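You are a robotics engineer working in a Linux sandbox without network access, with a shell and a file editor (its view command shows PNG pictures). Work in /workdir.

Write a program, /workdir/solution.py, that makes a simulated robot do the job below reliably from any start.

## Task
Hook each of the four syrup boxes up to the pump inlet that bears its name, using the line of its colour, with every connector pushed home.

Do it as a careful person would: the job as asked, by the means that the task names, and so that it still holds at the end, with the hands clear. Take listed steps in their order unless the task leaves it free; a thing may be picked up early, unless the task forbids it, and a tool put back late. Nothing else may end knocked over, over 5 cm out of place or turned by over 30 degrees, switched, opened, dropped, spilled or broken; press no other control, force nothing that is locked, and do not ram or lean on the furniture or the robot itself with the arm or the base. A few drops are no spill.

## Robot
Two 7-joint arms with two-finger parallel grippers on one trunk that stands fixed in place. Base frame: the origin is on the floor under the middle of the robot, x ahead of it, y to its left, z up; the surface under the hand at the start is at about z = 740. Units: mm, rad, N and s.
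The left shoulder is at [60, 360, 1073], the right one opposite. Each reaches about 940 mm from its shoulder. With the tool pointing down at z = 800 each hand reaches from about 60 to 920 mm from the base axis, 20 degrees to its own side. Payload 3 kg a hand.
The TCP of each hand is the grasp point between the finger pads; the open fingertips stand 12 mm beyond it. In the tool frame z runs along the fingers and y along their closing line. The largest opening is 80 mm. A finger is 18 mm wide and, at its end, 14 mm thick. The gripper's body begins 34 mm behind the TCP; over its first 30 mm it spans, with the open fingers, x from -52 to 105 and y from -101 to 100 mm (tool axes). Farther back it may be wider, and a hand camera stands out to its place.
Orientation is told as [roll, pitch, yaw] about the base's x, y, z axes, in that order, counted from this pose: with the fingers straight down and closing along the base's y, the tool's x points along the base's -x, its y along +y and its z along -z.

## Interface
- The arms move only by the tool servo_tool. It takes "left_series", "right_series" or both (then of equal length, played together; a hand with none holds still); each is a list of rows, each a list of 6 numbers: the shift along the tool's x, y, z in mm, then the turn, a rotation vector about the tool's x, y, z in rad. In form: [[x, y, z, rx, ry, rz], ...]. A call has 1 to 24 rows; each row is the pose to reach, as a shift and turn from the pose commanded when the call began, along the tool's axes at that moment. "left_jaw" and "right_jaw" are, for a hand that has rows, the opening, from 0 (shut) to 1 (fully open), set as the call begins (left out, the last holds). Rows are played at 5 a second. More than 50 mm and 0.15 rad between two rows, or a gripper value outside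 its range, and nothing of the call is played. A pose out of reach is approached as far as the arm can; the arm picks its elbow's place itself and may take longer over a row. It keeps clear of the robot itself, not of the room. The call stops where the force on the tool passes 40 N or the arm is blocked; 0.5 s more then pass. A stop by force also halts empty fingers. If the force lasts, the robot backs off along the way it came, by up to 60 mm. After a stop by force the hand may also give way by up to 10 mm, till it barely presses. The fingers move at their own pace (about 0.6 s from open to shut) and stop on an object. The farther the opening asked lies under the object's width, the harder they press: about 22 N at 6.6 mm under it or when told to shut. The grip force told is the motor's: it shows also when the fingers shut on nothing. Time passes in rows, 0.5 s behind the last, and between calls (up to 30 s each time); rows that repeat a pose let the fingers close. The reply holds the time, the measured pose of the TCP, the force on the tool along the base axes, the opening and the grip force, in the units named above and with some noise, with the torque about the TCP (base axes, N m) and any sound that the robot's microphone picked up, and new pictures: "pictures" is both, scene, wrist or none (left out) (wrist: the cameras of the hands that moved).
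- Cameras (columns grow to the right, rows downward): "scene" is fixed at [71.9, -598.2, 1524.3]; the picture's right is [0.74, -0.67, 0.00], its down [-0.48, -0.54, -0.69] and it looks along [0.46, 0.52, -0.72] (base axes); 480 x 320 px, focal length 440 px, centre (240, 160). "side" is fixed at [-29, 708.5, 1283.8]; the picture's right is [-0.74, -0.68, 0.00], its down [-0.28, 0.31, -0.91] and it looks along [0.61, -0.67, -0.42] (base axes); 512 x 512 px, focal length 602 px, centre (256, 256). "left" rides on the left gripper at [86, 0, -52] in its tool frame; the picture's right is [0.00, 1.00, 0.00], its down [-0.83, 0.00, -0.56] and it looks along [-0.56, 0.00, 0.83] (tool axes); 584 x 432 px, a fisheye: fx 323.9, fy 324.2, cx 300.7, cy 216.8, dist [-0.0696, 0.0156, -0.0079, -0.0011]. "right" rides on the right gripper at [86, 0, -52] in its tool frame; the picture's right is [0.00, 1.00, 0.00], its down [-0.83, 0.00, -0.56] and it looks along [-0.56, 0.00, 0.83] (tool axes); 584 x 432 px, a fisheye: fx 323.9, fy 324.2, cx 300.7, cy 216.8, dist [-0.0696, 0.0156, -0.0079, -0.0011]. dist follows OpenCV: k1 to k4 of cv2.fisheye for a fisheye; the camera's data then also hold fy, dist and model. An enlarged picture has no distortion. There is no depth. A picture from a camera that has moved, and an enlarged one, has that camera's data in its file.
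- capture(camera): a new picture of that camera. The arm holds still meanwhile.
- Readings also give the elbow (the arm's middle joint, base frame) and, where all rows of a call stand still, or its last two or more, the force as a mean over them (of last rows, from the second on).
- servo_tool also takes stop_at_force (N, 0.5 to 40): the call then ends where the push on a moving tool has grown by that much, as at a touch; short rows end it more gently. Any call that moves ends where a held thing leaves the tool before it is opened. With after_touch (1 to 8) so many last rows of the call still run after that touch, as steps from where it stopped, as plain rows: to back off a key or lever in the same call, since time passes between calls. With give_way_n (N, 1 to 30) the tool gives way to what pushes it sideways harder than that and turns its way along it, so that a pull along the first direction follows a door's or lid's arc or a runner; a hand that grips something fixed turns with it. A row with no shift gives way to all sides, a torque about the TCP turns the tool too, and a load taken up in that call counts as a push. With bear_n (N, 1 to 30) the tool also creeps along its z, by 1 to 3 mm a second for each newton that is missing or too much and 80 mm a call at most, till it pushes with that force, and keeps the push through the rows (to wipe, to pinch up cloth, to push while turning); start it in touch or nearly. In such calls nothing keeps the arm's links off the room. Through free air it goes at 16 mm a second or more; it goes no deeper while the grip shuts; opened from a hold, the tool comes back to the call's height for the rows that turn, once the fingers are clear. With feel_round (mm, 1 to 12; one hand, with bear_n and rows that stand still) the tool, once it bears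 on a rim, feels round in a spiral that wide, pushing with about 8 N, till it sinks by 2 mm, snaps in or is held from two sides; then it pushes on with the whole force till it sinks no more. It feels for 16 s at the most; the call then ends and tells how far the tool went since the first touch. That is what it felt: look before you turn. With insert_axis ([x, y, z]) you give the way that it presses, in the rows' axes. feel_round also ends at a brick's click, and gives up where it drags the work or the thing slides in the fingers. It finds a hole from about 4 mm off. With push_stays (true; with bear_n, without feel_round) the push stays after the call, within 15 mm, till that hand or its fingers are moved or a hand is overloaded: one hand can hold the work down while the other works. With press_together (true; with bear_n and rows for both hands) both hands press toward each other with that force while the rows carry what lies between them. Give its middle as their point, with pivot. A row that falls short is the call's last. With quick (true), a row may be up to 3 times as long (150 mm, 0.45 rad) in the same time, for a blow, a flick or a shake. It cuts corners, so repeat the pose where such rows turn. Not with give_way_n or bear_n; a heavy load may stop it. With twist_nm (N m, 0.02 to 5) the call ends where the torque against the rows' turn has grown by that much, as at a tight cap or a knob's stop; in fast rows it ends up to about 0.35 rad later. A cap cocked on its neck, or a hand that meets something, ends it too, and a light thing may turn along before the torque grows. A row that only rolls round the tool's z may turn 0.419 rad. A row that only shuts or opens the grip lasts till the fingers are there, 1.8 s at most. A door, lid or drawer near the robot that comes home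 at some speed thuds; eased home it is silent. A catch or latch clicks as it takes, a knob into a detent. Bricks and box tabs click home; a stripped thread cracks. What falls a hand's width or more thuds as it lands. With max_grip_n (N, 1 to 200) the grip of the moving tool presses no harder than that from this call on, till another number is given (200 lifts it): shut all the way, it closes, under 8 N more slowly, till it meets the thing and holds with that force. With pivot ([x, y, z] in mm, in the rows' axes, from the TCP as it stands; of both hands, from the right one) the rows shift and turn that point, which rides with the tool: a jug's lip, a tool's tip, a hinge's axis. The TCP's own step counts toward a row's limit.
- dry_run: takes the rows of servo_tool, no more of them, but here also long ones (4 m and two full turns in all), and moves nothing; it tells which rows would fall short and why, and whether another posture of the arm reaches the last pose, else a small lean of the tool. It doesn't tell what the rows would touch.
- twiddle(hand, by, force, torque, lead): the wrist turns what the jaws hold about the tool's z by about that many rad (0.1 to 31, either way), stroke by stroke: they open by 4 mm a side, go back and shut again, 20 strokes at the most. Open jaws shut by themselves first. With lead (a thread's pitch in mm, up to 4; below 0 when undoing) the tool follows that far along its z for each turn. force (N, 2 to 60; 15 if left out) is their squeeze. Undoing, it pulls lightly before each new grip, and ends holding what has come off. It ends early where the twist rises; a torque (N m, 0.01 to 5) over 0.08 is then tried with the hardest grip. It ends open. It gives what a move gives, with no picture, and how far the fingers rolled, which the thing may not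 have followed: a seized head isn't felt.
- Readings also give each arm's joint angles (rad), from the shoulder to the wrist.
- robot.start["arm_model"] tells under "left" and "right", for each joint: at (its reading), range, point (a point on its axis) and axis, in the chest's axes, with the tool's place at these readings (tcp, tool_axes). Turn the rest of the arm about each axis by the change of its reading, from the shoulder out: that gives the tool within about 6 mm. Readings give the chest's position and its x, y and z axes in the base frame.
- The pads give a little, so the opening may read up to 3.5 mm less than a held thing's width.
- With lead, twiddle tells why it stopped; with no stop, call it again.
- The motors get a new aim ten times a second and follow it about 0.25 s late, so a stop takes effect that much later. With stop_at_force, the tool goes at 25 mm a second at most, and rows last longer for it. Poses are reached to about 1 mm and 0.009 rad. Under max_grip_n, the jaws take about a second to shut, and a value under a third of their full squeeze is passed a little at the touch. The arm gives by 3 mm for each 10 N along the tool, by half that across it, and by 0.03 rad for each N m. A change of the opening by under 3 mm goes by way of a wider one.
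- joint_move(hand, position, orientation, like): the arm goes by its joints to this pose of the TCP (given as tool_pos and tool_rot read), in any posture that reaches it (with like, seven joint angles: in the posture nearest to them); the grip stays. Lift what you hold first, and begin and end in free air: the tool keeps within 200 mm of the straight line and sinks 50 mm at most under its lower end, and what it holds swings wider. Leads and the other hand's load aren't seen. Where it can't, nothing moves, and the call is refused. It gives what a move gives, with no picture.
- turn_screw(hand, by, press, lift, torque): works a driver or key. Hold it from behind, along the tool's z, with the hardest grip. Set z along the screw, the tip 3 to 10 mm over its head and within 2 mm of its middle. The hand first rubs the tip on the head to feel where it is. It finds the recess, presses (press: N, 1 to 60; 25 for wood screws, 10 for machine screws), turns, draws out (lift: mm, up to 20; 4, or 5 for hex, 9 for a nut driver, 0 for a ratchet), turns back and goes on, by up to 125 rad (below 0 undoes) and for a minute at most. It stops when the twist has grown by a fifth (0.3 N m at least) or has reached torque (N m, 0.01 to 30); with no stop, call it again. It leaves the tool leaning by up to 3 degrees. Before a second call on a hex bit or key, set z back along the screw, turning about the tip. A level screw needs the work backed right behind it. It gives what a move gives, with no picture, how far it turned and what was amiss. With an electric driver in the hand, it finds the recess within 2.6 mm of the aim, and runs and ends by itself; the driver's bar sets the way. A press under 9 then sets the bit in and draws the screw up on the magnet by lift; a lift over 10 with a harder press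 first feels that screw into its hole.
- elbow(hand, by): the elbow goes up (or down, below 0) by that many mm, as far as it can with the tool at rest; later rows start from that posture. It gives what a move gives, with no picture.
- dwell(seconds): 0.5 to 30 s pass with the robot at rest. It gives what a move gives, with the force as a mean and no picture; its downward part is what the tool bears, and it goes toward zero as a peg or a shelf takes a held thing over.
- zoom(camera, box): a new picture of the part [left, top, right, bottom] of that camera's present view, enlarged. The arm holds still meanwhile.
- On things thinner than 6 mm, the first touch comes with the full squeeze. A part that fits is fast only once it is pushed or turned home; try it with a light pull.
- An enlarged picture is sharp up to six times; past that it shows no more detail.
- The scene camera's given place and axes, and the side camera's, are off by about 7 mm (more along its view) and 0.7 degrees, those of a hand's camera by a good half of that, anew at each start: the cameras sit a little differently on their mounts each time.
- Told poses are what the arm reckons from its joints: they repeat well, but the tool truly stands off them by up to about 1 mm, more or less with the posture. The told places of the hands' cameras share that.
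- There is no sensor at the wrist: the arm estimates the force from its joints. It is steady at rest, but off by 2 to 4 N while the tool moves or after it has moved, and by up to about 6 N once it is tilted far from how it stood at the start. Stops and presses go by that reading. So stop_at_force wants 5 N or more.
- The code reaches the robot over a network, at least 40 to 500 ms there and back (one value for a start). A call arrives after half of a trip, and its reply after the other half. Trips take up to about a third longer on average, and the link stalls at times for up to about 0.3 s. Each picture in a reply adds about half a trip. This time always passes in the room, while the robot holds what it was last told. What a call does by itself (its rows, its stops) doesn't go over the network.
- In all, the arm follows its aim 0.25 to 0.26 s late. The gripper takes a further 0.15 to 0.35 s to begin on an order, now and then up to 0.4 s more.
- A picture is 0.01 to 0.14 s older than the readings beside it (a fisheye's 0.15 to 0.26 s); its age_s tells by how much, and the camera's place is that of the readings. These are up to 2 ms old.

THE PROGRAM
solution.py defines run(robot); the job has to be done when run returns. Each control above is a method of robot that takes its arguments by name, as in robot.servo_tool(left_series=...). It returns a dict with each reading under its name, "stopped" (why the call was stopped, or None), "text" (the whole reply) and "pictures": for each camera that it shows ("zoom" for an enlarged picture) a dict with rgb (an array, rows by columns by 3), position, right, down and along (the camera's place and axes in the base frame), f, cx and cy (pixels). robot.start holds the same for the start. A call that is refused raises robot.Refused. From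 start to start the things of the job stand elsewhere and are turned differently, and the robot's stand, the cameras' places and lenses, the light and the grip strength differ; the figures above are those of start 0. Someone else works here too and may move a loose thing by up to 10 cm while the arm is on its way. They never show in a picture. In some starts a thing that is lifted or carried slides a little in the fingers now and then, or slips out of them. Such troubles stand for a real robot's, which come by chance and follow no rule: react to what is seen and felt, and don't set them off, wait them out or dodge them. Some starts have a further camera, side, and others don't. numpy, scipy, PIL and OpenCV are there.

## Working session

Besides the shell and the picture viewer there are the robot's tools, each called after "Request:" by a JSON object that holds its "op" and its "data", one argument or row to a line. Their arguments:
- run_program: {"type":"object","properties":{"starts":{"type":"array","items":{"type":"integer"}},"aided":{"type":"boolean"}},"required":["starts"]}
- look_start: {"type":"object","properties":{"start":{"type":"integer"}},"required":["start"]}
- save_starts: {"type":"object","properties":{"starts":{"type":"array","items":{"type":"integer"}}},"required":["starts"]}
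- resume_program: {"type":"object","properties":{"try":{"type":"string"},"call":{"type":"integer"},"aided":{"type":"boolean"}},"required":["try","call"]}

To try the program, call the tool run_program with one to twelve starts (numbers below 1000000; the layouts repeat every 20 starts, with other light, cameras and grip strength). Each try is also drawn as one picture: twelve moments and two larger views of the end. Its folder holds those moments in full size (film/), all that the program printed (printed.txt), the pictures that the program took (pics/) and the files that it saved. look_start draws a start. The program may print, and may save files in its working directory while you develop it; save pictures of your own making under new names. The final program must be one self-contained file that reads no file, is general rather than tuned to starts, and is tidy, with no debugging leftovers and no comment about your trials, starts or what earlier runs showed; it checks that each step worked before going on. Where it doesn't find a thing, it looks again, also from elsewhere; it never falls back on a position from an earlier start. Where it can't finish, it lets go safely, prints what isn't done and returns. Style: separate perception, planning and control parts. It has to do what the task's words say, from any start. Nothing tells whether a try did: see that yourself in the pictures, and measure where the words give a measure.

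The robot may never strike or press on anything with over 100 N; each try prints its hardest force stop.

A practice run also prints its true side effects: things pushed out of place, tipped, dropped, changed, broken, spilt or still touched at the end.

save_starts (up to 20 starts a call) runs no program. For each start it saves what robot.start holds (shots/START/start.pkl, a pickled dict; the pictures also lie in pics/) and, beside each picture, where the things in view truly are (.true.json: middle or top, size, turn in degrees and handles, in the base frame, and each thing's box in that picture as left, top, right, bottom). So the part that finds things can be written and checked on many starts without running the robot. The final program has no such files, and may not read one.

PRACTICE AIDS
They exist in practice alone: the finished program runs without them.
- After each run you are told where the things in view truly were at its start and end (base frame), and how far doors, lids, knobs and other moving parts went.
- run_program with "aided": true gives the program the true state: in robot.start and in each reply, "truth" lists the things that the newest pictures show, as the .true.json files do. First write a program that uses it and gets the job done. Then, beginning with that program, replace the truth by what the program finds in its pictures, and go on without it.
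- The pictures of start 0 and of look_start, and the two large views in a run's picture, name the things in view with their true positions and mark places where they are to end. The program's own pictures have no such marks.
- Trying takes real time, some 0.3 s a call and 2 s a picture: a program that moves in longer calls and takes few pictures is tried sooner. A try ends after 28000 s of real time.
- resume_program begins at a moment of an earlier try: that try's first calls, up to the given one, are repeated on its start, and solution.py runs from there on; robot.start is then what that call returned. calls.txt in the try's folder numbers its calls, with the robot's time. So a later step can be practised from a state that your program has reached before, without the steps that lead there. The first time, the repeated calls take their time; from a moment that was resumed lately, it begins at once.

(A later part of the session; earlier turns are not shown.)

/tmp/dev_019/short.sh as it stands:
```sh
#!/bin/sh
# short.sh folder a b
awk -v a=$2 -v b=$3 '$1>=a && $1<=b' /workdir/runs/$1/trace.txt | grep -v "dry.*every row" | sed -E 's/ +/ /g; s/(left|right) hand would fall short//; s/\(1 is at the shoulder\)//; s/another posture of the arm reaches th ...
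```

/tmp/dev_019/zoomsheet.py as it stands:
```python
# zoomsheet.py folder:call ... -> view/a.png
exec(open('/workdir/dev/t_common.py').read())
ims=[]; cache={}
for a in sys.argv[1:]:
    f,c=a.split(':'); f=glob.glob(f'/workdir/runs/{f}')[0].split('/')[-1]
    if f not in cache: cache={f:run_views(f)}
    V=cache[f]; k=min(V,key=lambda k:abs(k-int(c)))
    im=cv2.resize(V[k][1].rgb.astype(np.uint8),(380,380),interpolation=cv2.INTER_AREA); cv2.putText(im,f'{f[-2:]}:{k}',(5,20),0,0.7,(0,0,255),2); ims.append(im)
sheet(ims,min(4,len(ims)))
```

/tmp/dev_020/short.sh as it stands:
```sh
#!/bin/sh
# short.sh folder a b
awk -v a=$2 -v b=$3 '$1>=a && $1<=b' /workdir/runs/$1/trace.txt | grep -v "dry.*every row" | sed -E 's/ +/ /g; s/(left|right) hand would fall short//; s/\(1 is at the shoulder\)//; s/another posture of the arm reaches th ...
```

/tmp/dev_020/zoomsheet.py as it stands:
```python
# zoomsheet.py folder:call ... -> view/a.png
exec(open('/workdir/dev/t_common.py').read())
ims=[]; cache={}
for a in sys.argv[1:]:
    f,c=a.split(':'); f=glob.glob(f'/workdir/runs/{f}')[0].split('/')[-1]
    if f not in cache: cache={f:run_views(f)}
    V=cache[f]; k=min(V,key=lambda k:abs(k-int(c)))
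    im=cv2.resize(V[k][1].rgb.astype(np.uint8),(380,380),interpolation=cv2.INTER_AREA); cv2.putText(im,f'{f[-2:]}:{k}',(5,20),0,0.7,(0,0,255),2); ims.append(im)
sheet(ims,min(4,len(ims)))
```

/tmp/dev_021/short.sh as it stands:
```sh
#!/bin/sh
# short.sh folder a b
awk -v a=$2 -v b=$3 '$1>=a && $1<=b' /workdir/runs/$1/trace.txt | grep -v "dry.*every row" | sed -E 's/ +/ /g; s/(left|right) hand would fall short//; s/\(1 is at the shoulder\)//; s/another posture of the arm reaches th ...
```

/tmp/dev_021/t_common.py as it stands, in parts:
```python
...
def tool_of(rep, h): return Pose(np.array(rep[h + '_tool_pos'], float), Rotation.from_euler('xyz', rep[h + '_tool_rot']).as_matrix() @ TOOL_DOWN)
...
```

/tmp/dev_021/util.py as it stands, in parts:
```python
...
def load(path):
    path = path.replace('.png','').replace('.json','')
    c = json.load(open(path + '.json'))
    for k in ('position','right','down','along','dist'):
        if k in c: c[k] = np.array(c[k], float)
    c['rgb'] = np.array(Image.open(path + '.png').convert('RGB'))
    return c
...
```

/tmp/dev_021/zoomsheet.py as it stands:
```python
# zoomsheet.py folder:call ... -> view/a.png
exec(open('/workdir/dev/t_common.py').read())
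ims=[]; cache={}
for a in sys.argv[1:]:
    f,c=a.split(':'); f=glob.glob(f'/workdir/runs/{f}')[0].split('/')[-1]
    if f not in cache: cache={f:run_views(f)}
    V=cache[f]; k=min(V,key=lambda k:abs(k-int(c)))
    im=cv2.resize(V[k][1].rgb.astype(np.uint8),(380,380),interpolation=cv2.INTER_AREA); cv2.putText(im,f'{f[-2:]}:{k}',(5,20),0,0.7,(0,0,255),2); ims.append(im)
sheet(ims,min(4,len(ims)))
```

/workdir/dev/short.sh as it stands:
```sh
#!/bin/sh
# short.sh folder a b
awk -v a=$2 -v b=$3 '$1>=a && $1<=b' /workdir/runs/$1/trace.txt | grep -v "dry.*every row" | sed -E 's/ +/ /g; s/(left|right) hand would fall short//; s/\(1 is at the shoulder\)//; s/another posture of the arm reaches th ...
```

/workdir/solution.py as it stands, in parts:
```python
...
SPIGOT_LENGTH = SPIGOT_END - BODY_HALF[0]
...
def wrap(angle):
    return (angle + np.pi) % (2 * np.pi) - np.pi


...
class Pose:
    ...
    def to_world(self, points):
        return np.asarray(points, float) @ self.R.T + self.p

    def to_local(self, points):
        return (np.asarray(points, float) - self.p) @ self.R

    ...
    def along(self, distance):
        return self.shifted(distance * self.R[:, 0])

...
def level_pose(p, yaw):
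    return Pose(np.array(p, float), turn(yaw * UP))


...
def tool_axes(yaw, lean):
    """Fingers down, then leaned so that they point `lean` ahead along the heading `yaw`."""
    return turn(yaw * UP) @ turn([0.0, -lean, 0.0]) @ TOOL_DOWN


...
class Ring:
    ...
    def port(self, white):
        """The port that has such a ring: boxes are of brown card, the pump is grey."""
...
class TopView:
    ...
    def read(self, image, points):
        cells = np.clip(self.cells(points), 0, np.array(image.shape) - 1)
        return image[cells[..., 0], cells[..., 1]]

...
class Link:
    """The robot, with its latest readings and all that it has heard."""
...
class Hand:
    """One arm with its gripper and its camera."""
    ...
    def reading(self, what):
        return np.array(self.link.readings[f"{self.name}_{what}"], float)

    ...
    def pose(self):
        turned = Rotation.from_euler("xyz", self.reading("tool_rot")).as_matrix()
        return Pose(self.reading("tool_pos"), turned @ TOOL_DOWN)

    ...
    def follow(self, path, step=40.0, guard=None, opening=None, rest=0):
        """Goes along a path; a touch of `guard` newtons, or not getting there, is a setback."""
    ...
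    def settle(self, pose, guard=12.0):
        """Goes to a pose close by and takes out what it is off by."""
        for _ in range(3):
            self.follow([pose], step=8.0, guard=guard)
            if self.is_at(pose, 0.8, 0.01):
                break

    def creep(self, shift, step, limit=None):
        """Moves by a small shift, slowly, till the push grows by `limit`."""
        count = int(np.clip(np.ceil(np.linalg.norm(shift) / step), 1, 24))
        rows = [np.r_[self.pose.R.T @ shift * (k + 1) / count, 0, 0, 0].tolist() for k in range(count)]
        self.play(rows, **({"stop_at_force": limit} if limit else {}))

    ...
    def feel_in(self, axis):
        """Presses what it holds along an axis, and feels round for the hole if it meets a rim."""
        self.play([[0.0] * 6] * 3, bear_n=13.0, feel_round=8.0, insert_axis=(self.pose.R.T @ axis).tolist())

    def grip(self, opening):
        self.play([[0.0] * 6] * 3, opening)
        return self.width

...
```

View /workdir/runs/022_start106/film.png

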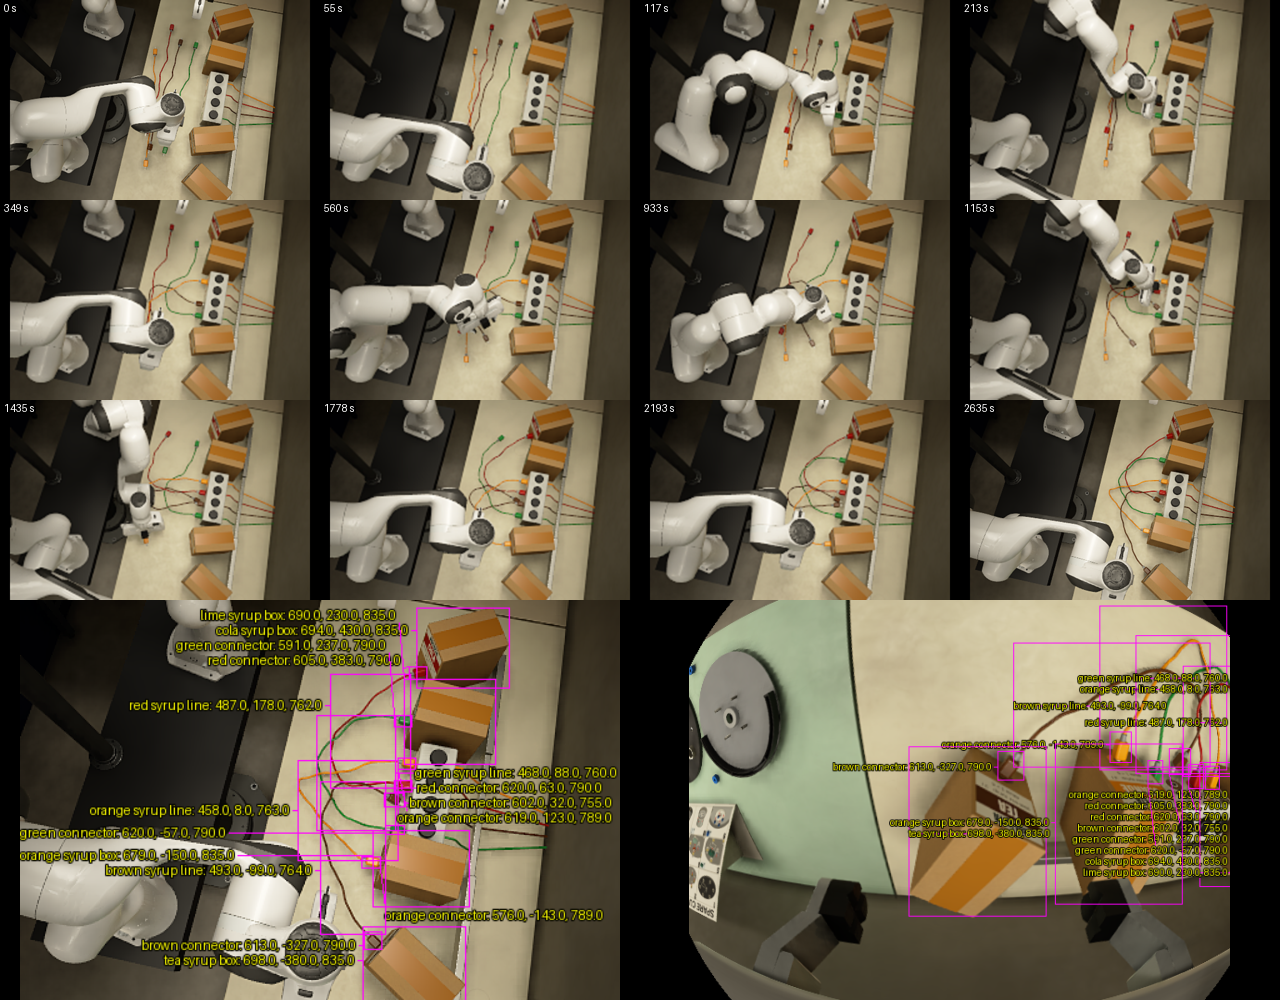

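```bash
cd /workdir/dev; S=022_start106; sh short.sh $S 76 98 190; echo; sh short.sh $S 208 224 190; echo; sh short.sh $S 254 263 190;  python3 zoomsheet.py $S:77 $S:86 $S:209 $S:217 $S:255 $S:298 $S:415 $S:570
```

```text
 76 zoom {'camera': 'left', 'box': [215, 103, 382, 271]} 
 76 hover -> P(456.2 333.2 751.0 y85.0)
 77 servo l t163 n2 {'saf': 12.0, 'jaw': 0.28} p [453.6 300.1 786.7] r [ -0.1 -22.9 85.2] F [-1.2 0.8 -0.8] w 22.2 
 78 servo l t164 n2 {'saf': 12.0} p [452.8 298.8 778.7] r [ 0. -23.3 84.7] F [ 0.3 2.5 -0.9] w 22.2 
 79 servo l t165 n1 {'saf': 12.0} p [453.6 299.9 778.7] r [ -0.1 -22.8 85.3] F [-1.2 2.4 -0.6] w 22.2 
 80 servo l t167 n3 {'saf': 8.0} p [453.4 299.5 756.7] r [ 0. -22.9 84.7] F [-1.6 1.6 -1.4] w 22.2 
 81 servo l t168 n3 {'jaw': 0.19} p [453.3 299.5 756.7] r [ 0. -22.9 84.7] F [-1.5 1.3 -1.5] w 15.2 
 82 servo l t170 n6 {'saf': 8.0} p [453.5 307. 756.6] r [ -0.1 -22.9 84.7] F [-0.6 1.6 0.7] w 15.2 
 83 servo l t172 n3 {'jaw': 0.0} p [454.6 307.3 756.9] r [ 0. -22.9 84.7] F [-0.4 1.5 1.2] w 9.4 
 83 take_by_collar -> P(-28.8 0.0 5.9 y180.0 p-23.0 r180)
 85 servo l t191 n21 {'saf': 12.0} p [553.5 2.4 862.8] r [ 0.1 -23.1 0.5] F [-1.1 3. -1.8] w 9.0 
 86 zoom {'camera': 'left', 'box': [227, 179, 374, 326]} 
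 86 push_home P(618.5 3.1 789.7 y0.1) tool P(589.7 3.1 795.6 y-179.9 p-23.0 r180)
 87 servo l t195 n2 {'saf': 12.0} p [563.8 3.8 795.7] r [ 0. -23.1 0. ] F [-0.8 2.1 -1.2] w 9.0 
 88 servo l t196 n1 {'saf': 12.0} p [570.5 2.9 795.7] r [ 0.1 -23.1 -0.1] F [-2.2 2.4 -1.3] w 9.0 
 89 servo l t213 n3 {'bear_n': 13.0, 'feel_round': 8.0} p [585. 2.1 801.2] r [ 0.8 -21.5 0.2] F [-2.2 1.7 -1.9] w 9.0 STOP row 3 : it sank and bears again, or is held from two sides; the com
 90 servo l t215 n14 {'saf': 14.0} p [585.2 1.9 801.2] r [ 0.9 -21.4 0.2] F [-1.8 1.1 -2.1] w 9.0 STOP row 10 
 91 servo l t219 n14 {'saf': 18.0} p [586. 1.7 801.1] r [ 1.2 -21.1 0.2] F [-1.1 2.3 -3.6] w 9.0 STOP row 14 
 92 servo l t220 n3 {'jaw': 0.19} p [585.6 1.6 801.2] r [ 0.8 -21.7 0.3] F [-2.5 -0.1 -2.9] w 15.6 
 93 servo l t222 n3 {'saf': 8.0} p [585.5 2.5 797.3] r [ 0.2 -22.8 -0.2] F [-1. -0.9 0.9] w 16.0 
 94 servo l t226 n18 {'saf': 22.0} p [586.1 2.6 795.4] r [ 0.2 -22.6 -0.1] F [-4.2 -0.7 1.4] w 16.0 STOP row 18 
 95 servo l t228 n3 {'jaw': 0.0} p [585. 2.8 797.1] r [ 0.2 -22.4 -0.2] F [-5.8 1. 3.2] w 7.8 
 96 servo l t229 n11 p [583. 3.7 798.5] r [ 0.1 -22.5 -0.1] F [-4. 1.4 1.7] w 0.0 STOP row 4 : the held thing left the tool; the commanded pose is now the measured one
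 97 servo l t232 n3 {'jaw': 0.28} p [582.7 4.6 798.4] r [ 0.1 -22.6 -0.1] F [-0.2 0.3 -0.4] w 21.8 
 98 servo l t234 n5 {'saf': 15.0} p [578.6 2.8 827. ] r [ 0.1 -22.5 -0.1] F [-1.2 2.3 -1.7] w 21.8 
 98 plug SETBACK the connector didn't click home

208 zoom {'camera': 'right', 'box': [220, 96, 391, 267]} 
208 hover -> P(470.1 -207.2 751.0 y-53.7)
209 servo r t474 n2 {'saf': 12.0, 'jaw': 0.28} p [ 450. -180.1 786.1] r [ 0.1 -22.8 -53.6] F [-4.1 3.6 -1.5] w 21.4 
210 servo r t476 n1 {'saf': 12.0} p [ 449.7 -179.9 778.7] r [ 0.1 -22.9 -53.6] F [-4.8 3.5 -1.7] w 21.4 
211 servo r t477 n3 {'saf': 8.0} p [ 450.5 -179.4 756.7] r [ 0. -22.9 -54.1] F [-3.6 2.9 -0.9] w 21.4 
212 servo r t479 n3 {'jaw': 0.19} p [ 450.6 -179.5 756.9] r [ -0.2 -23.4 -54. ] F [-4. 2.9 -1.3] w 14.4 
213 servo r t481 n6 {'saf': 8.0} p [ 455.5 -186.2 757. ] r [ -0.2 -23.4 -54. ] F [-2.9 3.5 0.8] w 14.4 
214 servo r t482 n3 {'jaw': 0.0} p [ 455.6 -186.2 756.9] r [ -0.2 -23.4 -54. ] F [-2.8 3.5 0.7] w 9.0 
214 take_by_collar -> P(-28.8 0.0 5.9 y180.0 p-23.0 r180)
216 servo r t497 n16 {'saf': 12.0} p [549.9 2.4 864.5] r [ 0.2 -22.9 0. ] F [-2.5 1.3 -1.1] w 9.0 
217 zoom {'camera': 'right', 'box': [231, 175, 379, 323]} 
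217 push_home P(619.4 3.6 789.8 y-0.0) tool P(590.6 3.6 795.7 y180.0 p-23.0 r180)
218 servo r t501 n2 {'saf': 12.0} p [562.4 5.8 797.2] r [ 0.4 -23.2 0.3] F [-9.9 3.2 3.3] w 9.0 
219 servo r t502 n2 {'saf': 12.0} p [568.4 5.5 797.9] r [ 0. -23.1 0.4] F [-17.9 4.1 8.4] w 9.0 
220 servo r t503 n1 {'saf': 12.0} p [569.5 5.2 796.9] r [ 0.1 -22.9 -0.1] F [-22.3 5. 11.7] w 9.0 
221 servo r t504 n1 {'saf': 12.0} p [570.9 4.9 796.7] r [ -0.1 -23.4 0.2] F [-24.1 6.3 13.3] w 9.0 
222 servo r t508 n3 {'bear_n': 13.0, 'feel_round': 8.0} p [580.5 6.2 806.4] r [ -1.3 -21.3 -1.8] F [-3.9 2.9 0.1] w 9.0 STOP row 3 : it sank and bears again, or is held from two sides; the c
223 servo r t510 n23 {'saf': 14.0} p [580.6 6.5 806.4] r [ -1.3 -21.3 -1.8] F [-5. 3.3 0.7] w 9.0 STOP row 10 
224 servo r t514 n23 {'saf': 18.0} p [581. 7.3 805.7] r [ -1.3 -21.3 -1.8] F [-5.8 2.9 0.1] w 9.0 STOP row 13 

254 servo r t594 n15 {'saf': 12.0} p [553.8 3.5 863.7] r [ 0. -26.8 -0.2] F [-2.2 2.2 0.9] w 9.0 
255 zoom {'camera': 'right', 'box': [230, 164, 380, 314]} 
255 push_home P(611.2 2.4 794.0 y-0.9) tool P(582.0 2.9 799.9 y179.1 p-27.0 r180)
256 servo r t598 n2 {'saf': 12.0} p [555. 3.4 800.2] r [ 0.2 -27.3 -0.6] F [-5.2 2.5 2.5] w 9.0 
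257 servo r t599 n1 {'saf': 12.0} p [562.4 3.1 799.9] r [ 0.1 -26.9 -1. ] F [-5.8 3.9 2.8] w 9.0 
258 servo r t603 n3 {'bear_n': 13.0, 'feel_round': 8.0} p [577.1 4.5 802.9] r [ -0.2 -26.3 -1.5] F [-5.3 2.1 0.7] w 8.6 STOP row 3 : it sank and bears again, or is held from two sides; the c
259 servo r t606 n14 {'saf': 14.0} p [577.9 4.8 803.1] r [ -0.2 -26.3 -1.4] F [-6.4 3. 2.1] w 8.6 STOP row 12 
260 servo r t610 n13 {'saf': 18.0} p [579.2 5.1 801.5] r [ -0.4 -26. -1.4] F [-18.9 2.2 1.2] w 8.6 
261 servo r t612 n3 {'jaw': 0.19} p [578.6 5.3 802. ] r [ -0.4 -26. -1.4] F [-4. 2.8 0.2] w 14.8 
262 servo r t614 n2 {'saf': 8.0} p [582.6 3. 800.6] r [ -0.2 -26.8 -0.8] F [-11. 3.3 0. ] w 14.8 
263 servo r t618 n17 {'saf': 22.0} p [583.1 3.6 799.4] r [ -0.1 -27.1 -0.5] F [-7.4 3.8 1.8] w 14.8 STOP row 17 
```

View /workdir/view/a.png

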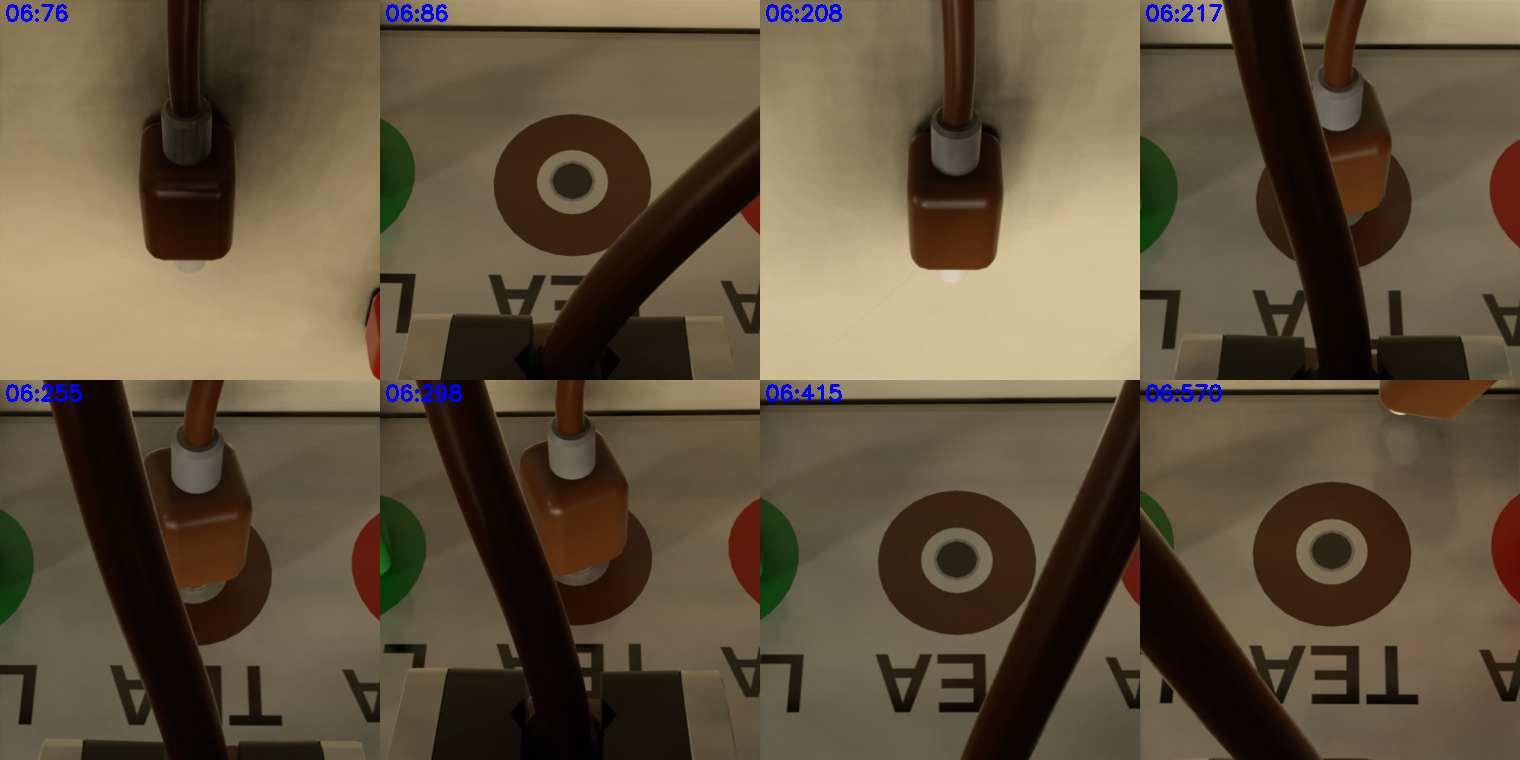

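```bash
cd /workdir/dev; S=022_start106; sh short.sh $S 672 686 190; echo;  sh short.sh $S 415 424 190; sed -n '83,98p' ../runs/$S/calls.txt | cut -c1-120; cat > x58.py <<'E'

def run(robot):
    link = Link(robot); hand = Hand.__new__(Hand); hand.link, hand.robot, hand.name = link, robot, 'left'
    def show(tag):
        tr = robot.capture(camera='scene')['truth'] + robot.capture(camera='left')['truth']
        c = [t for t in tr if t['name'] == 'brown connector' and t['centre'][2] > 770][:1]
        print(tag, hand.pose.p.round(1), round(hand.width, 1), hand.reading('contact_force'), [(t['centre'], t['yaw'], t['tilt'], t['foot_top_z']) for t in c], link.sounds[-1:])
    seated = level_pose([618.5, 3.1, 789.7], 0.0); grasp = Pose(np.array([-28.8, 0, 5.9]), tool_axes(0, np.radians(23))); axis = seated.R[:, 0]
    show('start')
    hand.follow([seated.along(-SPIGOT_LENGTH - 12.0) @ grasp], guard=12.0)
    hand.settle(seated.along(-SPIGOT_LENGTH - 5.0) @ grasp); show('before')
    hand.feel_in(axis); show('felt')
    for limit in (14.0, 18.0):
        hand.creep((((seated @ grasp).p - hand.pose.p) @ axis + 3.5) * axis, 0.6, limit); show('creep')
    hand.grip(15.0); show('loose')
E
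cat p[0-9]*.py x58.py > ../solution.py
```

```text
672 servo l t1572 n3 {'jaw': 0.0} p [487.6 337. 756.8] r [ 0. -18.9 95.7] F [-0.4 1.6 -1.3] w 9.4 
672 take_by_collar -> P(-28.2 0.0 5.8 y180.0 p-19.0 r180)
674 servo l t1582 n23 {'saf': 12.0} p [524.8 240.9 863.9] r [ 0.3 -19.1 -3.8] F [-0.8 2.5 -2.4] w 9.0 
675 zoom {'camera': 'left', 'box': [227, 189, 373, 335]} 
675 push_home P(588.8 236.9 789.7 y-4.1) tool P(560.7 238.9 795.5 y175.9 p-19.0 r180)
676 servo l t1586 n2 {'saf': 12.0} p [533.9 240.7 794.4] r [ -0.1 -19.2 -4.1] F [-0.6 2. -1.6] w 9.0 
677 servo l t1587 n1 {'saf': 12.0} p [541.3 240.3 795.3] r [ -0.2 -18.7 -4. ] F [-1.3 2.6 -2. ] w 9.0 
678 servo l t1600 n3 {'bear_n': 13.0, 'feel_round': 8.0} p [550. 240.4 795.6] r [ -0.1 -18.8 -4.3] F [-3.3 -0.5 -2.3] w 9.0 
679 servo l t1602 n24 {'saf': 14.0} p [553.9 240.9 795. ] r [ 0.2 -19.3 -4.7] F [-5.6 0.8 -2.4] w 9.0 
680 servo l t1607 n18 {'saf': 18.0} p [557. 241.1 792.7] r [ 0.8 -19. -4.9] F [-17. 0. -2.1] w 9.0 
681 servo l t1609 n3 {'jaw': 0.19} p [556.9 240.8 792.9] r [ 0.8 -19. -5. ] F [-1.5 1.8 -2.5] w 14.8 
682 servo l t1610 n2 {'saf': 8.0} p [557.4 242.1 793.2] r [ 0.4 -19.1 -4.2] F [-3. 2. -2.3] w 15.2 STOP row 2 
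683 servo l t1614 n19 {'saf': 22.0} p [558.1 243.1 791.8] r [ 0.7 -19. -4.9] F [-12.8 -0.8 -2.3] w 15.2 
684 servo l t1615 n3 {'jaw': 0.0} p [558. 241.6 791.5] r [ 0.9 -19.1 -5. ] F [-14.3 -0.6 -1.6] w 9.0 
685 servo l t1618 n12 p [538.9 244.5 792.2] r [ 0.9 -19.5 -4.5] F [-1.7 2.3 0.6] w 9.0 

415 zoom {'camera': 'right', 'box': [229, 149, 380, 300]} 
415 push_home P(613.6 3.5 793.2 y-0.5) tool P(583.9 3.8 799.5 y179.5 p-31.0 r180)
416 servo r t995 n2 {'saf': 12.0} p [557.3 3.3 798.7] r [ 0. -31. -0.5] F [-3.5 3.3 2.6] w 9.0 
417 servo r t996 n1 {'saf': 12.0} p [564.5 4.3 799.9] r [ 0. -31. -0.5] F [-4. 3. 2.2] w 9.0 
418 servo r t1014 n3 {'bear_n': 13.0, 'feel_round': 8.0} p [576.1 9.9 801.3] r [ -0.3 -30.6 -0.1] F [-9. 4. -1.7] w 9.0 
419 servo r t1017 n19 {'saf': 14.0} p [577.3 10.4 799.6] r [ -0.6 -30.4 0.1] F [-2.1 1.7 1.3] w 9.0 STOP row 12 
420 servo r t1020 n17 {'saf': 18.0} p [578.4 10.4 798.6] r [ -0.8 -30. 0.3] F [-2.9 2.6 -1.6] w 9.0 STOP row 14 
421 servo r t1022 n3 {'jaw': 0.19} p [578.3 10.3 799.4] r [ -0.7 -30.5 0.2] F [-1.4 2.7 -1.1] w 14.8 
422 servo r t1024 n4 {'saf': 8.0} p [577.2 3.5 799.5] r [ 0.3 -30.9 -0.8] F [-4.2 2.6 -0.5] w 15.2 
423 servo r t1028 n21 {'saf': 22.0} p [589.7 3.9 799.7] r [ 0.1 -30.9 -0.7] F [-2.7 3.5 1.3] w 14.8 
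424 servo r t1030 n3 {'jaw': 0.0} p [589.7 4. 799.7] r [ 0.1 -30.9 -0.7] F [-2.7 3.5 1.2] w 0.0 
83 172.1 s servo_tool
84 172.8 s dry_run
85 191.3 s servo_tool
86 191.5 s zoom
87 195.0 s servo_tool
88 196.0 s servo_tool
89 212.6 s servo_tool
90 215.3 s servo_tool
91 218.8 s servo_tool
92 220.4 s servo_tool
93 221.8 s servo_tool
94 226.3 s servo_tool
95 227.7 s servo_tool
96 229.1 s servo_tool
97 231.7 s servo_tool
98 233.8 s servo_tool
```

Request:
{"op": "resume_program", "data": {
  "try": "022_start106",
  "call": 86,
  "aided": true
}}

```text
start 106: the program ran to its end; ended at 224 s after 18 calls; force stops 0; side effects: none; picture: runs/023_start106/film.png
truly, at the start (base frame, mm): orange syrup line middle [377.0, -41.0, 744.0]; orange connector middle [335.0, 251.0, 751.0], turned 8.0 degrees; orange connector middle [416.0, -334.0, 751.0], turned -172.0 degrees; red syrup line middle [395.0, 120.0, 745.0]; red connector middle [394.0, 415.0, 751.0], turned 0.0 degrees; red connector middle [385.0, -176.0, 754.0], turned 178.0 degrees; brown syrup line middle [435.0, 40.0, 745.0]; brown connector middle [458.0, 335.0, 751.0], turned -5.0 degrees; brown connector middle [418.0, -254.0, 756.0], turned 178.0 degrees; green syrup line middle [521.0, 41.0, 744.0]; green connector middle [544.0, 335.0, 751.0], turned -5.0 degrees; green connector middle [493.0, -253.0, 751.0], turned 175.0 degrees; orange syrup box middle [690.0, -176.0, 835.0], turned -74.0 degrees; lime syrup box middle [690.0, 230.0, 835.0], turned -94.0 degrees; cola syrup box middle [694.0, 430.0, 835.0], turned -62.0 degrees; tea syrup box middle [698.0, -380.0, 835.0], turned -122.0 degrees
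truly, at the end (base frame, mm): orange syrup line middle [377.0, -41.0, 744.0]; orange connector middle [335.0, 251.0, 751.0], turned 8.0 degrees; orange connector middle [416.0, -334.0, 751.0], turned -172.0 degrees; red syrup line middle [388.0, 120.0, 745.0]; red connector middle [394.0, 415.0, 751.0], turned 0.0 degrees; red connector middle [385.0, -175.0, 754.0], turned 179.0 degrees; brown syrup line middle [455.0, -4.0, 746.0]; brown connector middle [618.0, 16.0, 751.0], turned -153.0 degrees; brown connector middle [420.0, -253.0, 751.0], turned -178.0 degrees; green syrup line middle [505.0, 86.0, 752.0]; green connector middle [546.0, 343.0, 751.0], turned 8.0 degrees; green connector middle [620.0, -57.0, 789.0], turned -90.0 degrees; orange syrup box middle [690.0, -176.0, 835.0], turned -74.0 degrees; lime syrup box middle [690.0, 230.0, 835.0], turned -94.0 degrees; tea syrup box middle [698.0, -380.0, 835.0], turned -122.0 degrees; cola syrup box middle [694.0, 430.0, 835.0], turned -62.0 degrees
start [553.4   2.7 862.7] 9.0 [-1.   2.9 -1.8] [([584.0, 3.0, 855.0], -89.0, 88, [842.0, 868.0])] []
before [570.2   2.9 795.9] 9.0 [-0.1  2.2 -1. ] [([601.0, 3.0, 788.0], -90.0, 88, [775.0, 801.0])] ['']
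felt [576.4   5.1 790.5] 9.0 [-8.  -2.9 -0.7] [([606.0, 5.0, 780.0], -88.0, 82, [762.0, 798.0])] ['']
creep [576.3   5.9 791.3] 9.0 [-3.4 -0.1 -1.8] [([606.0, 6.0, 780.0], -88.0, 82, [762.0, 798.0])] ['']
creep [576.2   6.3 791.8] 9.0 [-1.7  2.  -1.1] [([606.0, 7.0, 781.0], -87.0, 82, [763.0, 799.0])] ['']
loose [576.9   7.7 791.6] 14.8 [-1.3  0.6 -1.1] [] ['']
```

```bash
cd /workdir/dev; cp /tmp/solution_022.py ../solution.py; cat > t59.py <<'E'
exec(open('/workdir/dev/t_common.py').read())
rows=[]
for f in sorted(glob.glob('/workdir/runs/02[01]_*/trace.txt')):
    folder=f.split('/')[-2]; st,log,_=pickle.load(open(f'/workdir/runs/{folder}/log.pkl','rb')); cur=None
    for l in open(f):
        m=re.search(r'choose.*Plug (\w+) (\w+):(\w+).* l(\d+) .*roll (-?\d+)',l)
        if m: cur=m.groups()
        m=re.match(r' *(\d+) push_home P\(([-\d.]+) ([-\d.]+) ([-\d.]+) y([-\d.]+)',l)
        if not m: continue
        c=int(m[1]); h=cur[0]; aim=level_pose([float(x) for x in m.groups()[1:4]],np.radians(float(m[5])))
        tool=tool_of(log[c-2][2],h) if log[c-2][0]=='servo_tool' else None
        tr=[t for t in log[c-1][2]['truth'] if t['name']==cur[2]+' connector' and t['centre'][2]>810]
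        k=next(k for k in range(c,len(log)) if 'feel_round' in log[k][1])
        before=tool_of(log[k-1][2],h); after=tool_of(log[k][2],h); dt=log[k][2]['time']-log[k-1][2]['time']
        fin=[t for n,kw,r in log[k+3:] for t in r.get('truth') or [] if t['name']==cur[2]+' connector' and np.linalg.norm(np.array(t['centre'])-aim.p)<9]
        if not tr or not fin or tool is None: continue
        t=tr[0]; pitch=np.radians(t['tilt']-90); yaw=np.radians(t['yaw']+90)
        exp=before.R@tool.R.T
        held=np.array(t['centre']); rollc=abs(float(cur[4]))>2 or abs(wrap(yaw-aim.yaw))>0.3
        tip=held+29*np.array([np.cos(aim.yaw if rollc else yaw)*np.cos(pitch),np.sin(aim.yaw if rollc else yaw)*np.cos(pitch),np.sin(pitch)])
        tip=before.to_world(tool.to_local(tip)); port=level_pose([*fin[-1]['centre'][:2],790.0],aim.yaw)
        e=port.to_local(tip); mv=(after.p-before.p)@aim.R
        rows.append((folder[-2:],c,cur,e,t['tilt']-90,dt,mv,'snap' in str(log[k][2].get('heard')),log[k-1][2][h+'_grip_width']))
pickle.dump(rows,open('/workdir/view/tips.pkl','wb'))
E_=np.array([r[3] for r in rows]); T=np.array([r[4] for r in rows]); print(len(rows),E_.mean(0),E_.std(0),'tilt',T.mean(),T.std(),'snap',np.mean([r[7] for r in rows]))
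for lean in ('15','19','23','27','31'):
    s=np.array([r[2][3]==lean for r in rows]); print(lean,s.sum(),E_[s].mean(0),E_[s].std(0),T[s].mean().round(1))
print(np.percentile([r[5] for r in rows],[10,50,75,90,95]))
for r in sorted(rows,key=lambda r:-np.hypot(*r[3][1:]))[:22]+[r for r in rows if r[5]>7.5]: print(r[0],r[1],' '.join(r[2]),r[3].round(1),r[4],round(r[5],1),r[6].round(1),int(r[7]))
E
python3 t59.py
```

```text
182 [10.74  0.32  0.14] [1.36 0.74 1.65] tilt 0.09340659340659341 1.2434710544492904 snap 0.38461538461538464
15 1 [11.46  0.91 -0.01] [0. 0. 0.] 0.0
19 41 [10.55  0.36  0.16] [1.19 0.73 1.17] -0.1
23 112 [10.75  0.36  0.15] [1.49 0.71 1.94] 0.2
27 14 [10.64 -0.14 -0.05] [0.95 0.81 0.62] 0.3
31 14 [11.23  0.39  0.21] [1.03 0.69 0.8 ] -0.3
[ 3.3   4.05 11.8  14.36 16.29]
60 345 left box red 23 0 [  8.8   0.1 -17.9] -6 4.0 [15.3  0.1 -1.1] 0
68 312 left box red 19 0 [12.1  0.9  4.8] 1 3.7 [13.2  0.3 -0.7] 0
81 162 left pump brown 23 5 [6.6 2.4 3.5] 0 18.4 [10.4  5.6 -2.6] 0
81 117 right pump brown 23 0 [6.8 1.2 3.9] 0 8.2 [16.9  1.4 -2.5] 0
77 585 left box red 19 -30 [11.4  2.8 -2.8] -10 6.0 [10.9  0.7  1.8] 0
97 268 left pump brown 23 5 [9.8 0.8 2.8] 4 17.7 [ 9.3  4.9 -2.8] 0
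70 592 left box brown 23 -5 [16.  -2.2  1.4] 1 3.2 [ 9.7 -0.7  0.3] 0
81 292 left pump brown 19 0 [7.6 0.  2.4] 0 4.8 [19.1  0.2 -0.9] 0
79 55 left pump brown 23 0 [11.1  1.5  1.8] 3 3.7 [13.9 -1.2 -0.9] 0
77 924 left box green 23 -5 [ 4.8 -0.9  2.1] 1 3.7 [15.   0.1 -0.8] 0
66 52 right pump green 19 -20 [10.2  0.1  2.2] 1 4.4 [16.6  0.1 -0.8] 0
71 310 right box green 23 0 [10.4  2.1 -0.2] 0 2.8 [14.5  0.  -0.1] 0
72 54 left pump brown 23 0 [9.3 0.4 1.9] 4 11.4 [19.4 -1.   2.9] 1
74 52 right pump orange 23 0 [10.1  1.9 -0.5] 0 3.0 [14.8 -0.1  0.3] 0
62 88 left pump brown 31 0 [11.4  1.4  1.3] 1 3.5 [14.1 -0.6 -0.2] 0
97 310 right pump red 27 0 [ 9.9 -1.7 -0.3] 0 16.3 [17.6  3.1 -2.1] 1
78 122 left pump brown 23 0 [12.3  1.5  0.9] 0 11.7 [16.2  1.6 -1.3] 1
76 319 left box green 23 0 [10.4  0.7  1.6] 2 13.8 [18.   0.3  2.9] 1
63 341 left box brown 23 0 [11.5 -1.4  0.8] 0 2.9 [13.7 -0.1  0.4] 0
75 91 left pump orange 23 0 [10.   0.8 -1.4] -1 3.6 [15.  -0.6  0.2] 0
79 193 left pump green 23 0 [11.3 -0.4  1.6] 1 11.9 [17.6 -3.5 -0.6] 1
63 402 left box green 19 0 [11.4  1.5  0.5] 1 15.7 [17.3  1.6 -2.3] 1
60 85 left pump orange 31 15 [12.   1.   0.1] 0 11.6 [16.2 -2.4 -1.2] 1
60 312 left box green 23 0 [ 9.7  0.5 -1. ] -1 11.7 [18.9 -0.5  1.6] 1
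61 157 left pump brown 19 0 [9.9 0.2 0.8] 0 13.8 [17.7 -0.4 -3.1] 1
61 402 left box brown 19 30 [10.   0.4  1.5] 0 11.7 [17.  -1.5  1.8] 1
61 800 right box green 23 0 [11.8  1.3  0. ] 0 13.1 [16.8  0.4  2.1] 1
62 197 right box brown 19 25 [11.9  0.1  0.9] 0 15.2 [16.9  3.3 -2.2] 1
64 183 left pump brown 23 0 [10.8  1.3  0.8] 1 11.0 [17.4 -0.9  2.5] 1
64 393 right box green 23 30 [10.9  1.2  1. ] 0 16.1 [16.5 -4.1  2.5] 1
64 536 left box orange 19 -30 [9.7 0.3 0.5] 0 14.0 [18.  -1.1 -2.5] 1
64 581 left box brown 19 -10 [10.6 -0.  -0.2] 1 12.0 [17.1 -2.3 -0.5] 1
65 190 right pump green 23 0 [11.1  0.4 -0.9] -2 14.0 [17.6 -1.4 -3.7] 1
66 219 right pump red 23 0 [9.7 0.6 0. ] 0 16.2 [18.2  1.4  0.9] 1
66 433 left box green 19 0 [ 9.6 -0.4  0.3] 0 13.0 [ 9.6  1.  -0.2] 0
69 122 right pump red 23 0 [11.7  0.5  0. ] 0 12.5 [16.4 -1.6 -3. ] 1
69 380 right box green 23 0 [10.4  1.3 -0.2] 0 12.4 [17.  -2.8 -0.3] 1
69 602 left box orange 23 0 [11.7 -0.3 -0.8] 0 8.8 [17.4 -1.4  0.9] 1
70 52 left pump green 23 0 [11.6  0.   1. ] 1 9.5 [16.5 -1.8 -1.8] 1
70 450 right box green 23 0 [19.5  0.9  0.9] 0 11.8 [ 9.9 -0.7 -2.7] 1
72 54 left pump brown 23 0 [9.3 0.4 1.9] 4 11.4 [19.4 -1.   2.9] 1
72 256 right box brown 19 5 [12.1  1.   0.2] 1 9.9 [16.6 -2.4  1.3] 1
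72 438 left box orange 23 0 [11.8 -0.1 -0.4] -1 14.5 [17.6 -2.3 -2.3] 1
77 301 right pump red 23 0 [11.6  0.   0.1] 0 12.8 [17.9 -0.6 -2.9] 1
77 657 right box orange 23 -20 [10.7 -0.2  0.2] 0 13.5 [17.7 -1.2 -3.5] 1
77 693 left box brown 27 -10 [11.1  1.2  0.4] 1 7.8 [17.6 -1.   1.8] 1
63 86 left pump brown 19 0 [10.   0.2  0.6] 1 15.3 [18.6  1.1  0.5] 1
63 199 right pump red 23 0 [12.1 -0.1 -0.6] 0 13.6 [17.2 -2.6 -0.8] 1
63 303 left box orange 23 0 [10.   0.7  0.3] 0 12.7 [18.1 -1.7 -1.2] 1
63 402 left box green 19 0 [11.4  1.5  0.5] 1 15.7 [17.3  1.6 -2.3] 1
63 434 left box red 19 0 [13.1  1.5 -0.6] 0 13.7 [15.6  1.  -2.6] 1
67 109 left pump green 23 -40 [11.9  0.4  0.9] -1 15.3 [17.2  0.1 -4.2] 1
67 173 left pump orange 23 30 [12.2  1.1  0.4] 0 12.0 [16.7 -1.9 -2.9] 1
67 231 left pump brown 23 0 [10.1 -0.6 -0.4] 0 10.3 [18.2 -0.1  0.9] 1
67 293 left pump red 23 0 [11.9 -0.7  0.5] 1 13.9 [17.6  0.8 -2.9] 1
67 331 left box brown 31 0 [11.7 -0.6  1.1] 0 10.6 [17.1 -2.2  1.8] 1
67 401 left box orange 23 0 [10.8  1.  -0.6] 0 16.5 [17.7 -2.7  0. ] 1
68 93 right pump orange 27 0 [11.1 -1.   0.2] 0 19.0 [18.3  0.7 -3.9] 0
68 132 right pump red 23 0 [10.5 -0.5 -0. ] 0 16.8 [17.4 -1.8  2. ] 1
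68 195 left pump green 31 0 [11.2  0.3 -1.1] -5 17.9 [17.1 -2.5 -4.2] 1
68 278 right box green 23 0 [11.1 -0.1  0. ] 0 18.5 [17.  -1.   3.7] 1
68 467 left box orange 23 0 [11.  -0.7 -0.8] -1 7.7 [19.1 -1.1  1.2] 1
71 425 left box red 23 0 [10.5  0.2  0.1] 0 11.0 [18.2 -0.3  0.4] 1
73 359 right box red 23 30 [11.8 -0.2  0.7] 0 13.9 [17.3  2.7 -3.7] 1
74 153 right pump red 23 0 [12.5  0.9 -0.9] 0 13.5 [17.   0.2 -2.8] 1
74 311 left box orange 23 0 [10.1  0.1  0.7] 1 11.8 [18.5 -2.5 -0.9] 1
74 369 left box green 23 20 [9.3 0.6 0.4] 0 14.9 [18.7  2.  -1.6] 1
75 54 left pump brown 23 0 [11.1  0.8  0.4] 0 11.0 [16.7  1.  -1.3] 1
75 178 left pump green 27 0 [ 9.7 -0.7 -0.2] 0 13.1 [18.1 -1.2 -0.3] 1
75 263 left pump red 23 0 [11.3  0.2  1. ] 1 14.0 [17.9  2.3 -1.6] 1
75 297 right box orange 23 0 [9.1 0.3 1.3] 0 9.7 [12.4 -0.7 -0.8] 0
76 202 left pump brown 23 0 [9.6 0.2 0.5] 1 17.9 [20.3  0.6 -0.3] 1
76 319 left box green 23 0 [10.4  0.7  1.6] 2 13.8 [18.   0.3  2.9] 1
76 351 left box red 19 0 [9.3 0.8 0. ] 0 12.3 [19.7  1.6  2. ] 1
78 122 left pump brown 23 0 [12.3  1.5  0.9] 0 11.7 [16.2  1.6 -1.3] 1
78 193 right box brown 19 0 [11.1 -1.3 -0.1] 0 12.7 [17.4 -1.   2. ] 1
78 227 left box orange 23 0 [13.1  0.5  0.1] 0 7.6 [16.4 -2.   1.3] 1
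79 193 left pump green 23 0 [11.3 -0.4  1.6] 1 11.9 [17.6 -3.5 -0.6] 1
81 52 right pump red 23 0 [11.6  0.1  0.3] 0 14.4 [17.3 -2.9 -1.8] 1
81 117 right pump brown 23 0 [6.8 1.2 3.9] 0 8.2 [16.9  1.4 -2.5] 0
81 162 left pump brown 23 5 [6.6 2.4 3.5] 0 18.4 [10.4  5.6 -2.6] 0
81 231 right pump green 23 0 [10.5 -0.5 -0.8] 0 18.3 [17.2  2.4  1.3] 1
81 483 right box orange 23 -5 [ 9.9 -0.2 -0.3] 0 12.5 [17.9 -1.4  0.4] 1
97 166 left pump green 19 0 [ 9.5  0.8 -0.4] -1 9.3 [18.9  0.1 -0.6] 1
97 268 left pump brown 23 5 [9.8 0.8 2.8] 4 17.7 [ 9.3  4.9 -2.8] 0
97 310 right pump red 27 0 [ 9.9 -1.7 -0.3] 0 16.3 [17.6  3.1 -2.1] 1
97 447 left box brown 23 0 [10.5  0.5 -0.8] -1 12.2 [18.5 -2.9  1. ] 1
97 540 right box green 23 0 [10.8 -0.3  0.3] 0 12.9 [18.8  1.  -3. ] 1
```

```bash
cd /workdir/dev; cat > t60.py <<'E'
import re,glob,collections
C=collections.Counter()
for f in sorted(glob.glob('/workdir/runs/0[12][0-9]_*/trace.txt')):
    if f.split('/')[-2][:3]<'017': continue
    L=open(f).read().split('\n'); i=0
    for i,l in enumerate(L):
        if 'feel_round' not in l: continue
        seq=[]; j=i
        while not re.search(r'plug +(->|SETBACK)',L[j]) and j<len(L)-1: j+=1
        blk=L[i:j]; k=next((k for k,x in enumerate(blk) if 'HEARD snap' in x),None)
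        loose=next((k for k,x in enumerate(blk) if "jaw': 0.19" in x),None)
        kind='none' if k is None else 'feel' if k==0 else 'loose' if loose is not None and k>=loose else f'creep{k}'
        if kind=='none': kind+=' pressed' if loose is not None else ''; kind+=' LOST' if any('left the tool' in x or ' w 0.0' in x for x in blk) else ''
        C[kind]+=1
        if kind.startswith(('none','loose')): print(f.split('/')[-2],l.split()[0],kind,end='; ')
print(); print(C)
E
python3 t60.py
```

```text
019_start57 275 none; 020_start60 147 loose; 020_start61 284 loose; 020_start66 93 loose; 020_start66 437 loose; 020_start70 490 loose; 020_start77 588 none; 021_start74 217 loose; 021_start81 120 none pressed; 021_start81 166 none; 021_start97 232 loose; 021_start97 271 none; 022_start104 294 loose; 022_start104 334 loose; 022_start106 89 none pressed LOST; 022_start106 222 none; 022_start106 258 none pressed; 022_start106 303 none pressed; 022_start106 418 none pressed LOST; 022_start106 480 loose; 022_start106 678 none pressed; 022_start110 416 loose; 
Counter({'creep1': 123, 'feel': 120, 'creep2': 64, 'loose': 11, 'none': 5, 'none pressed': 4, 'none pressed LOST': 2})
```

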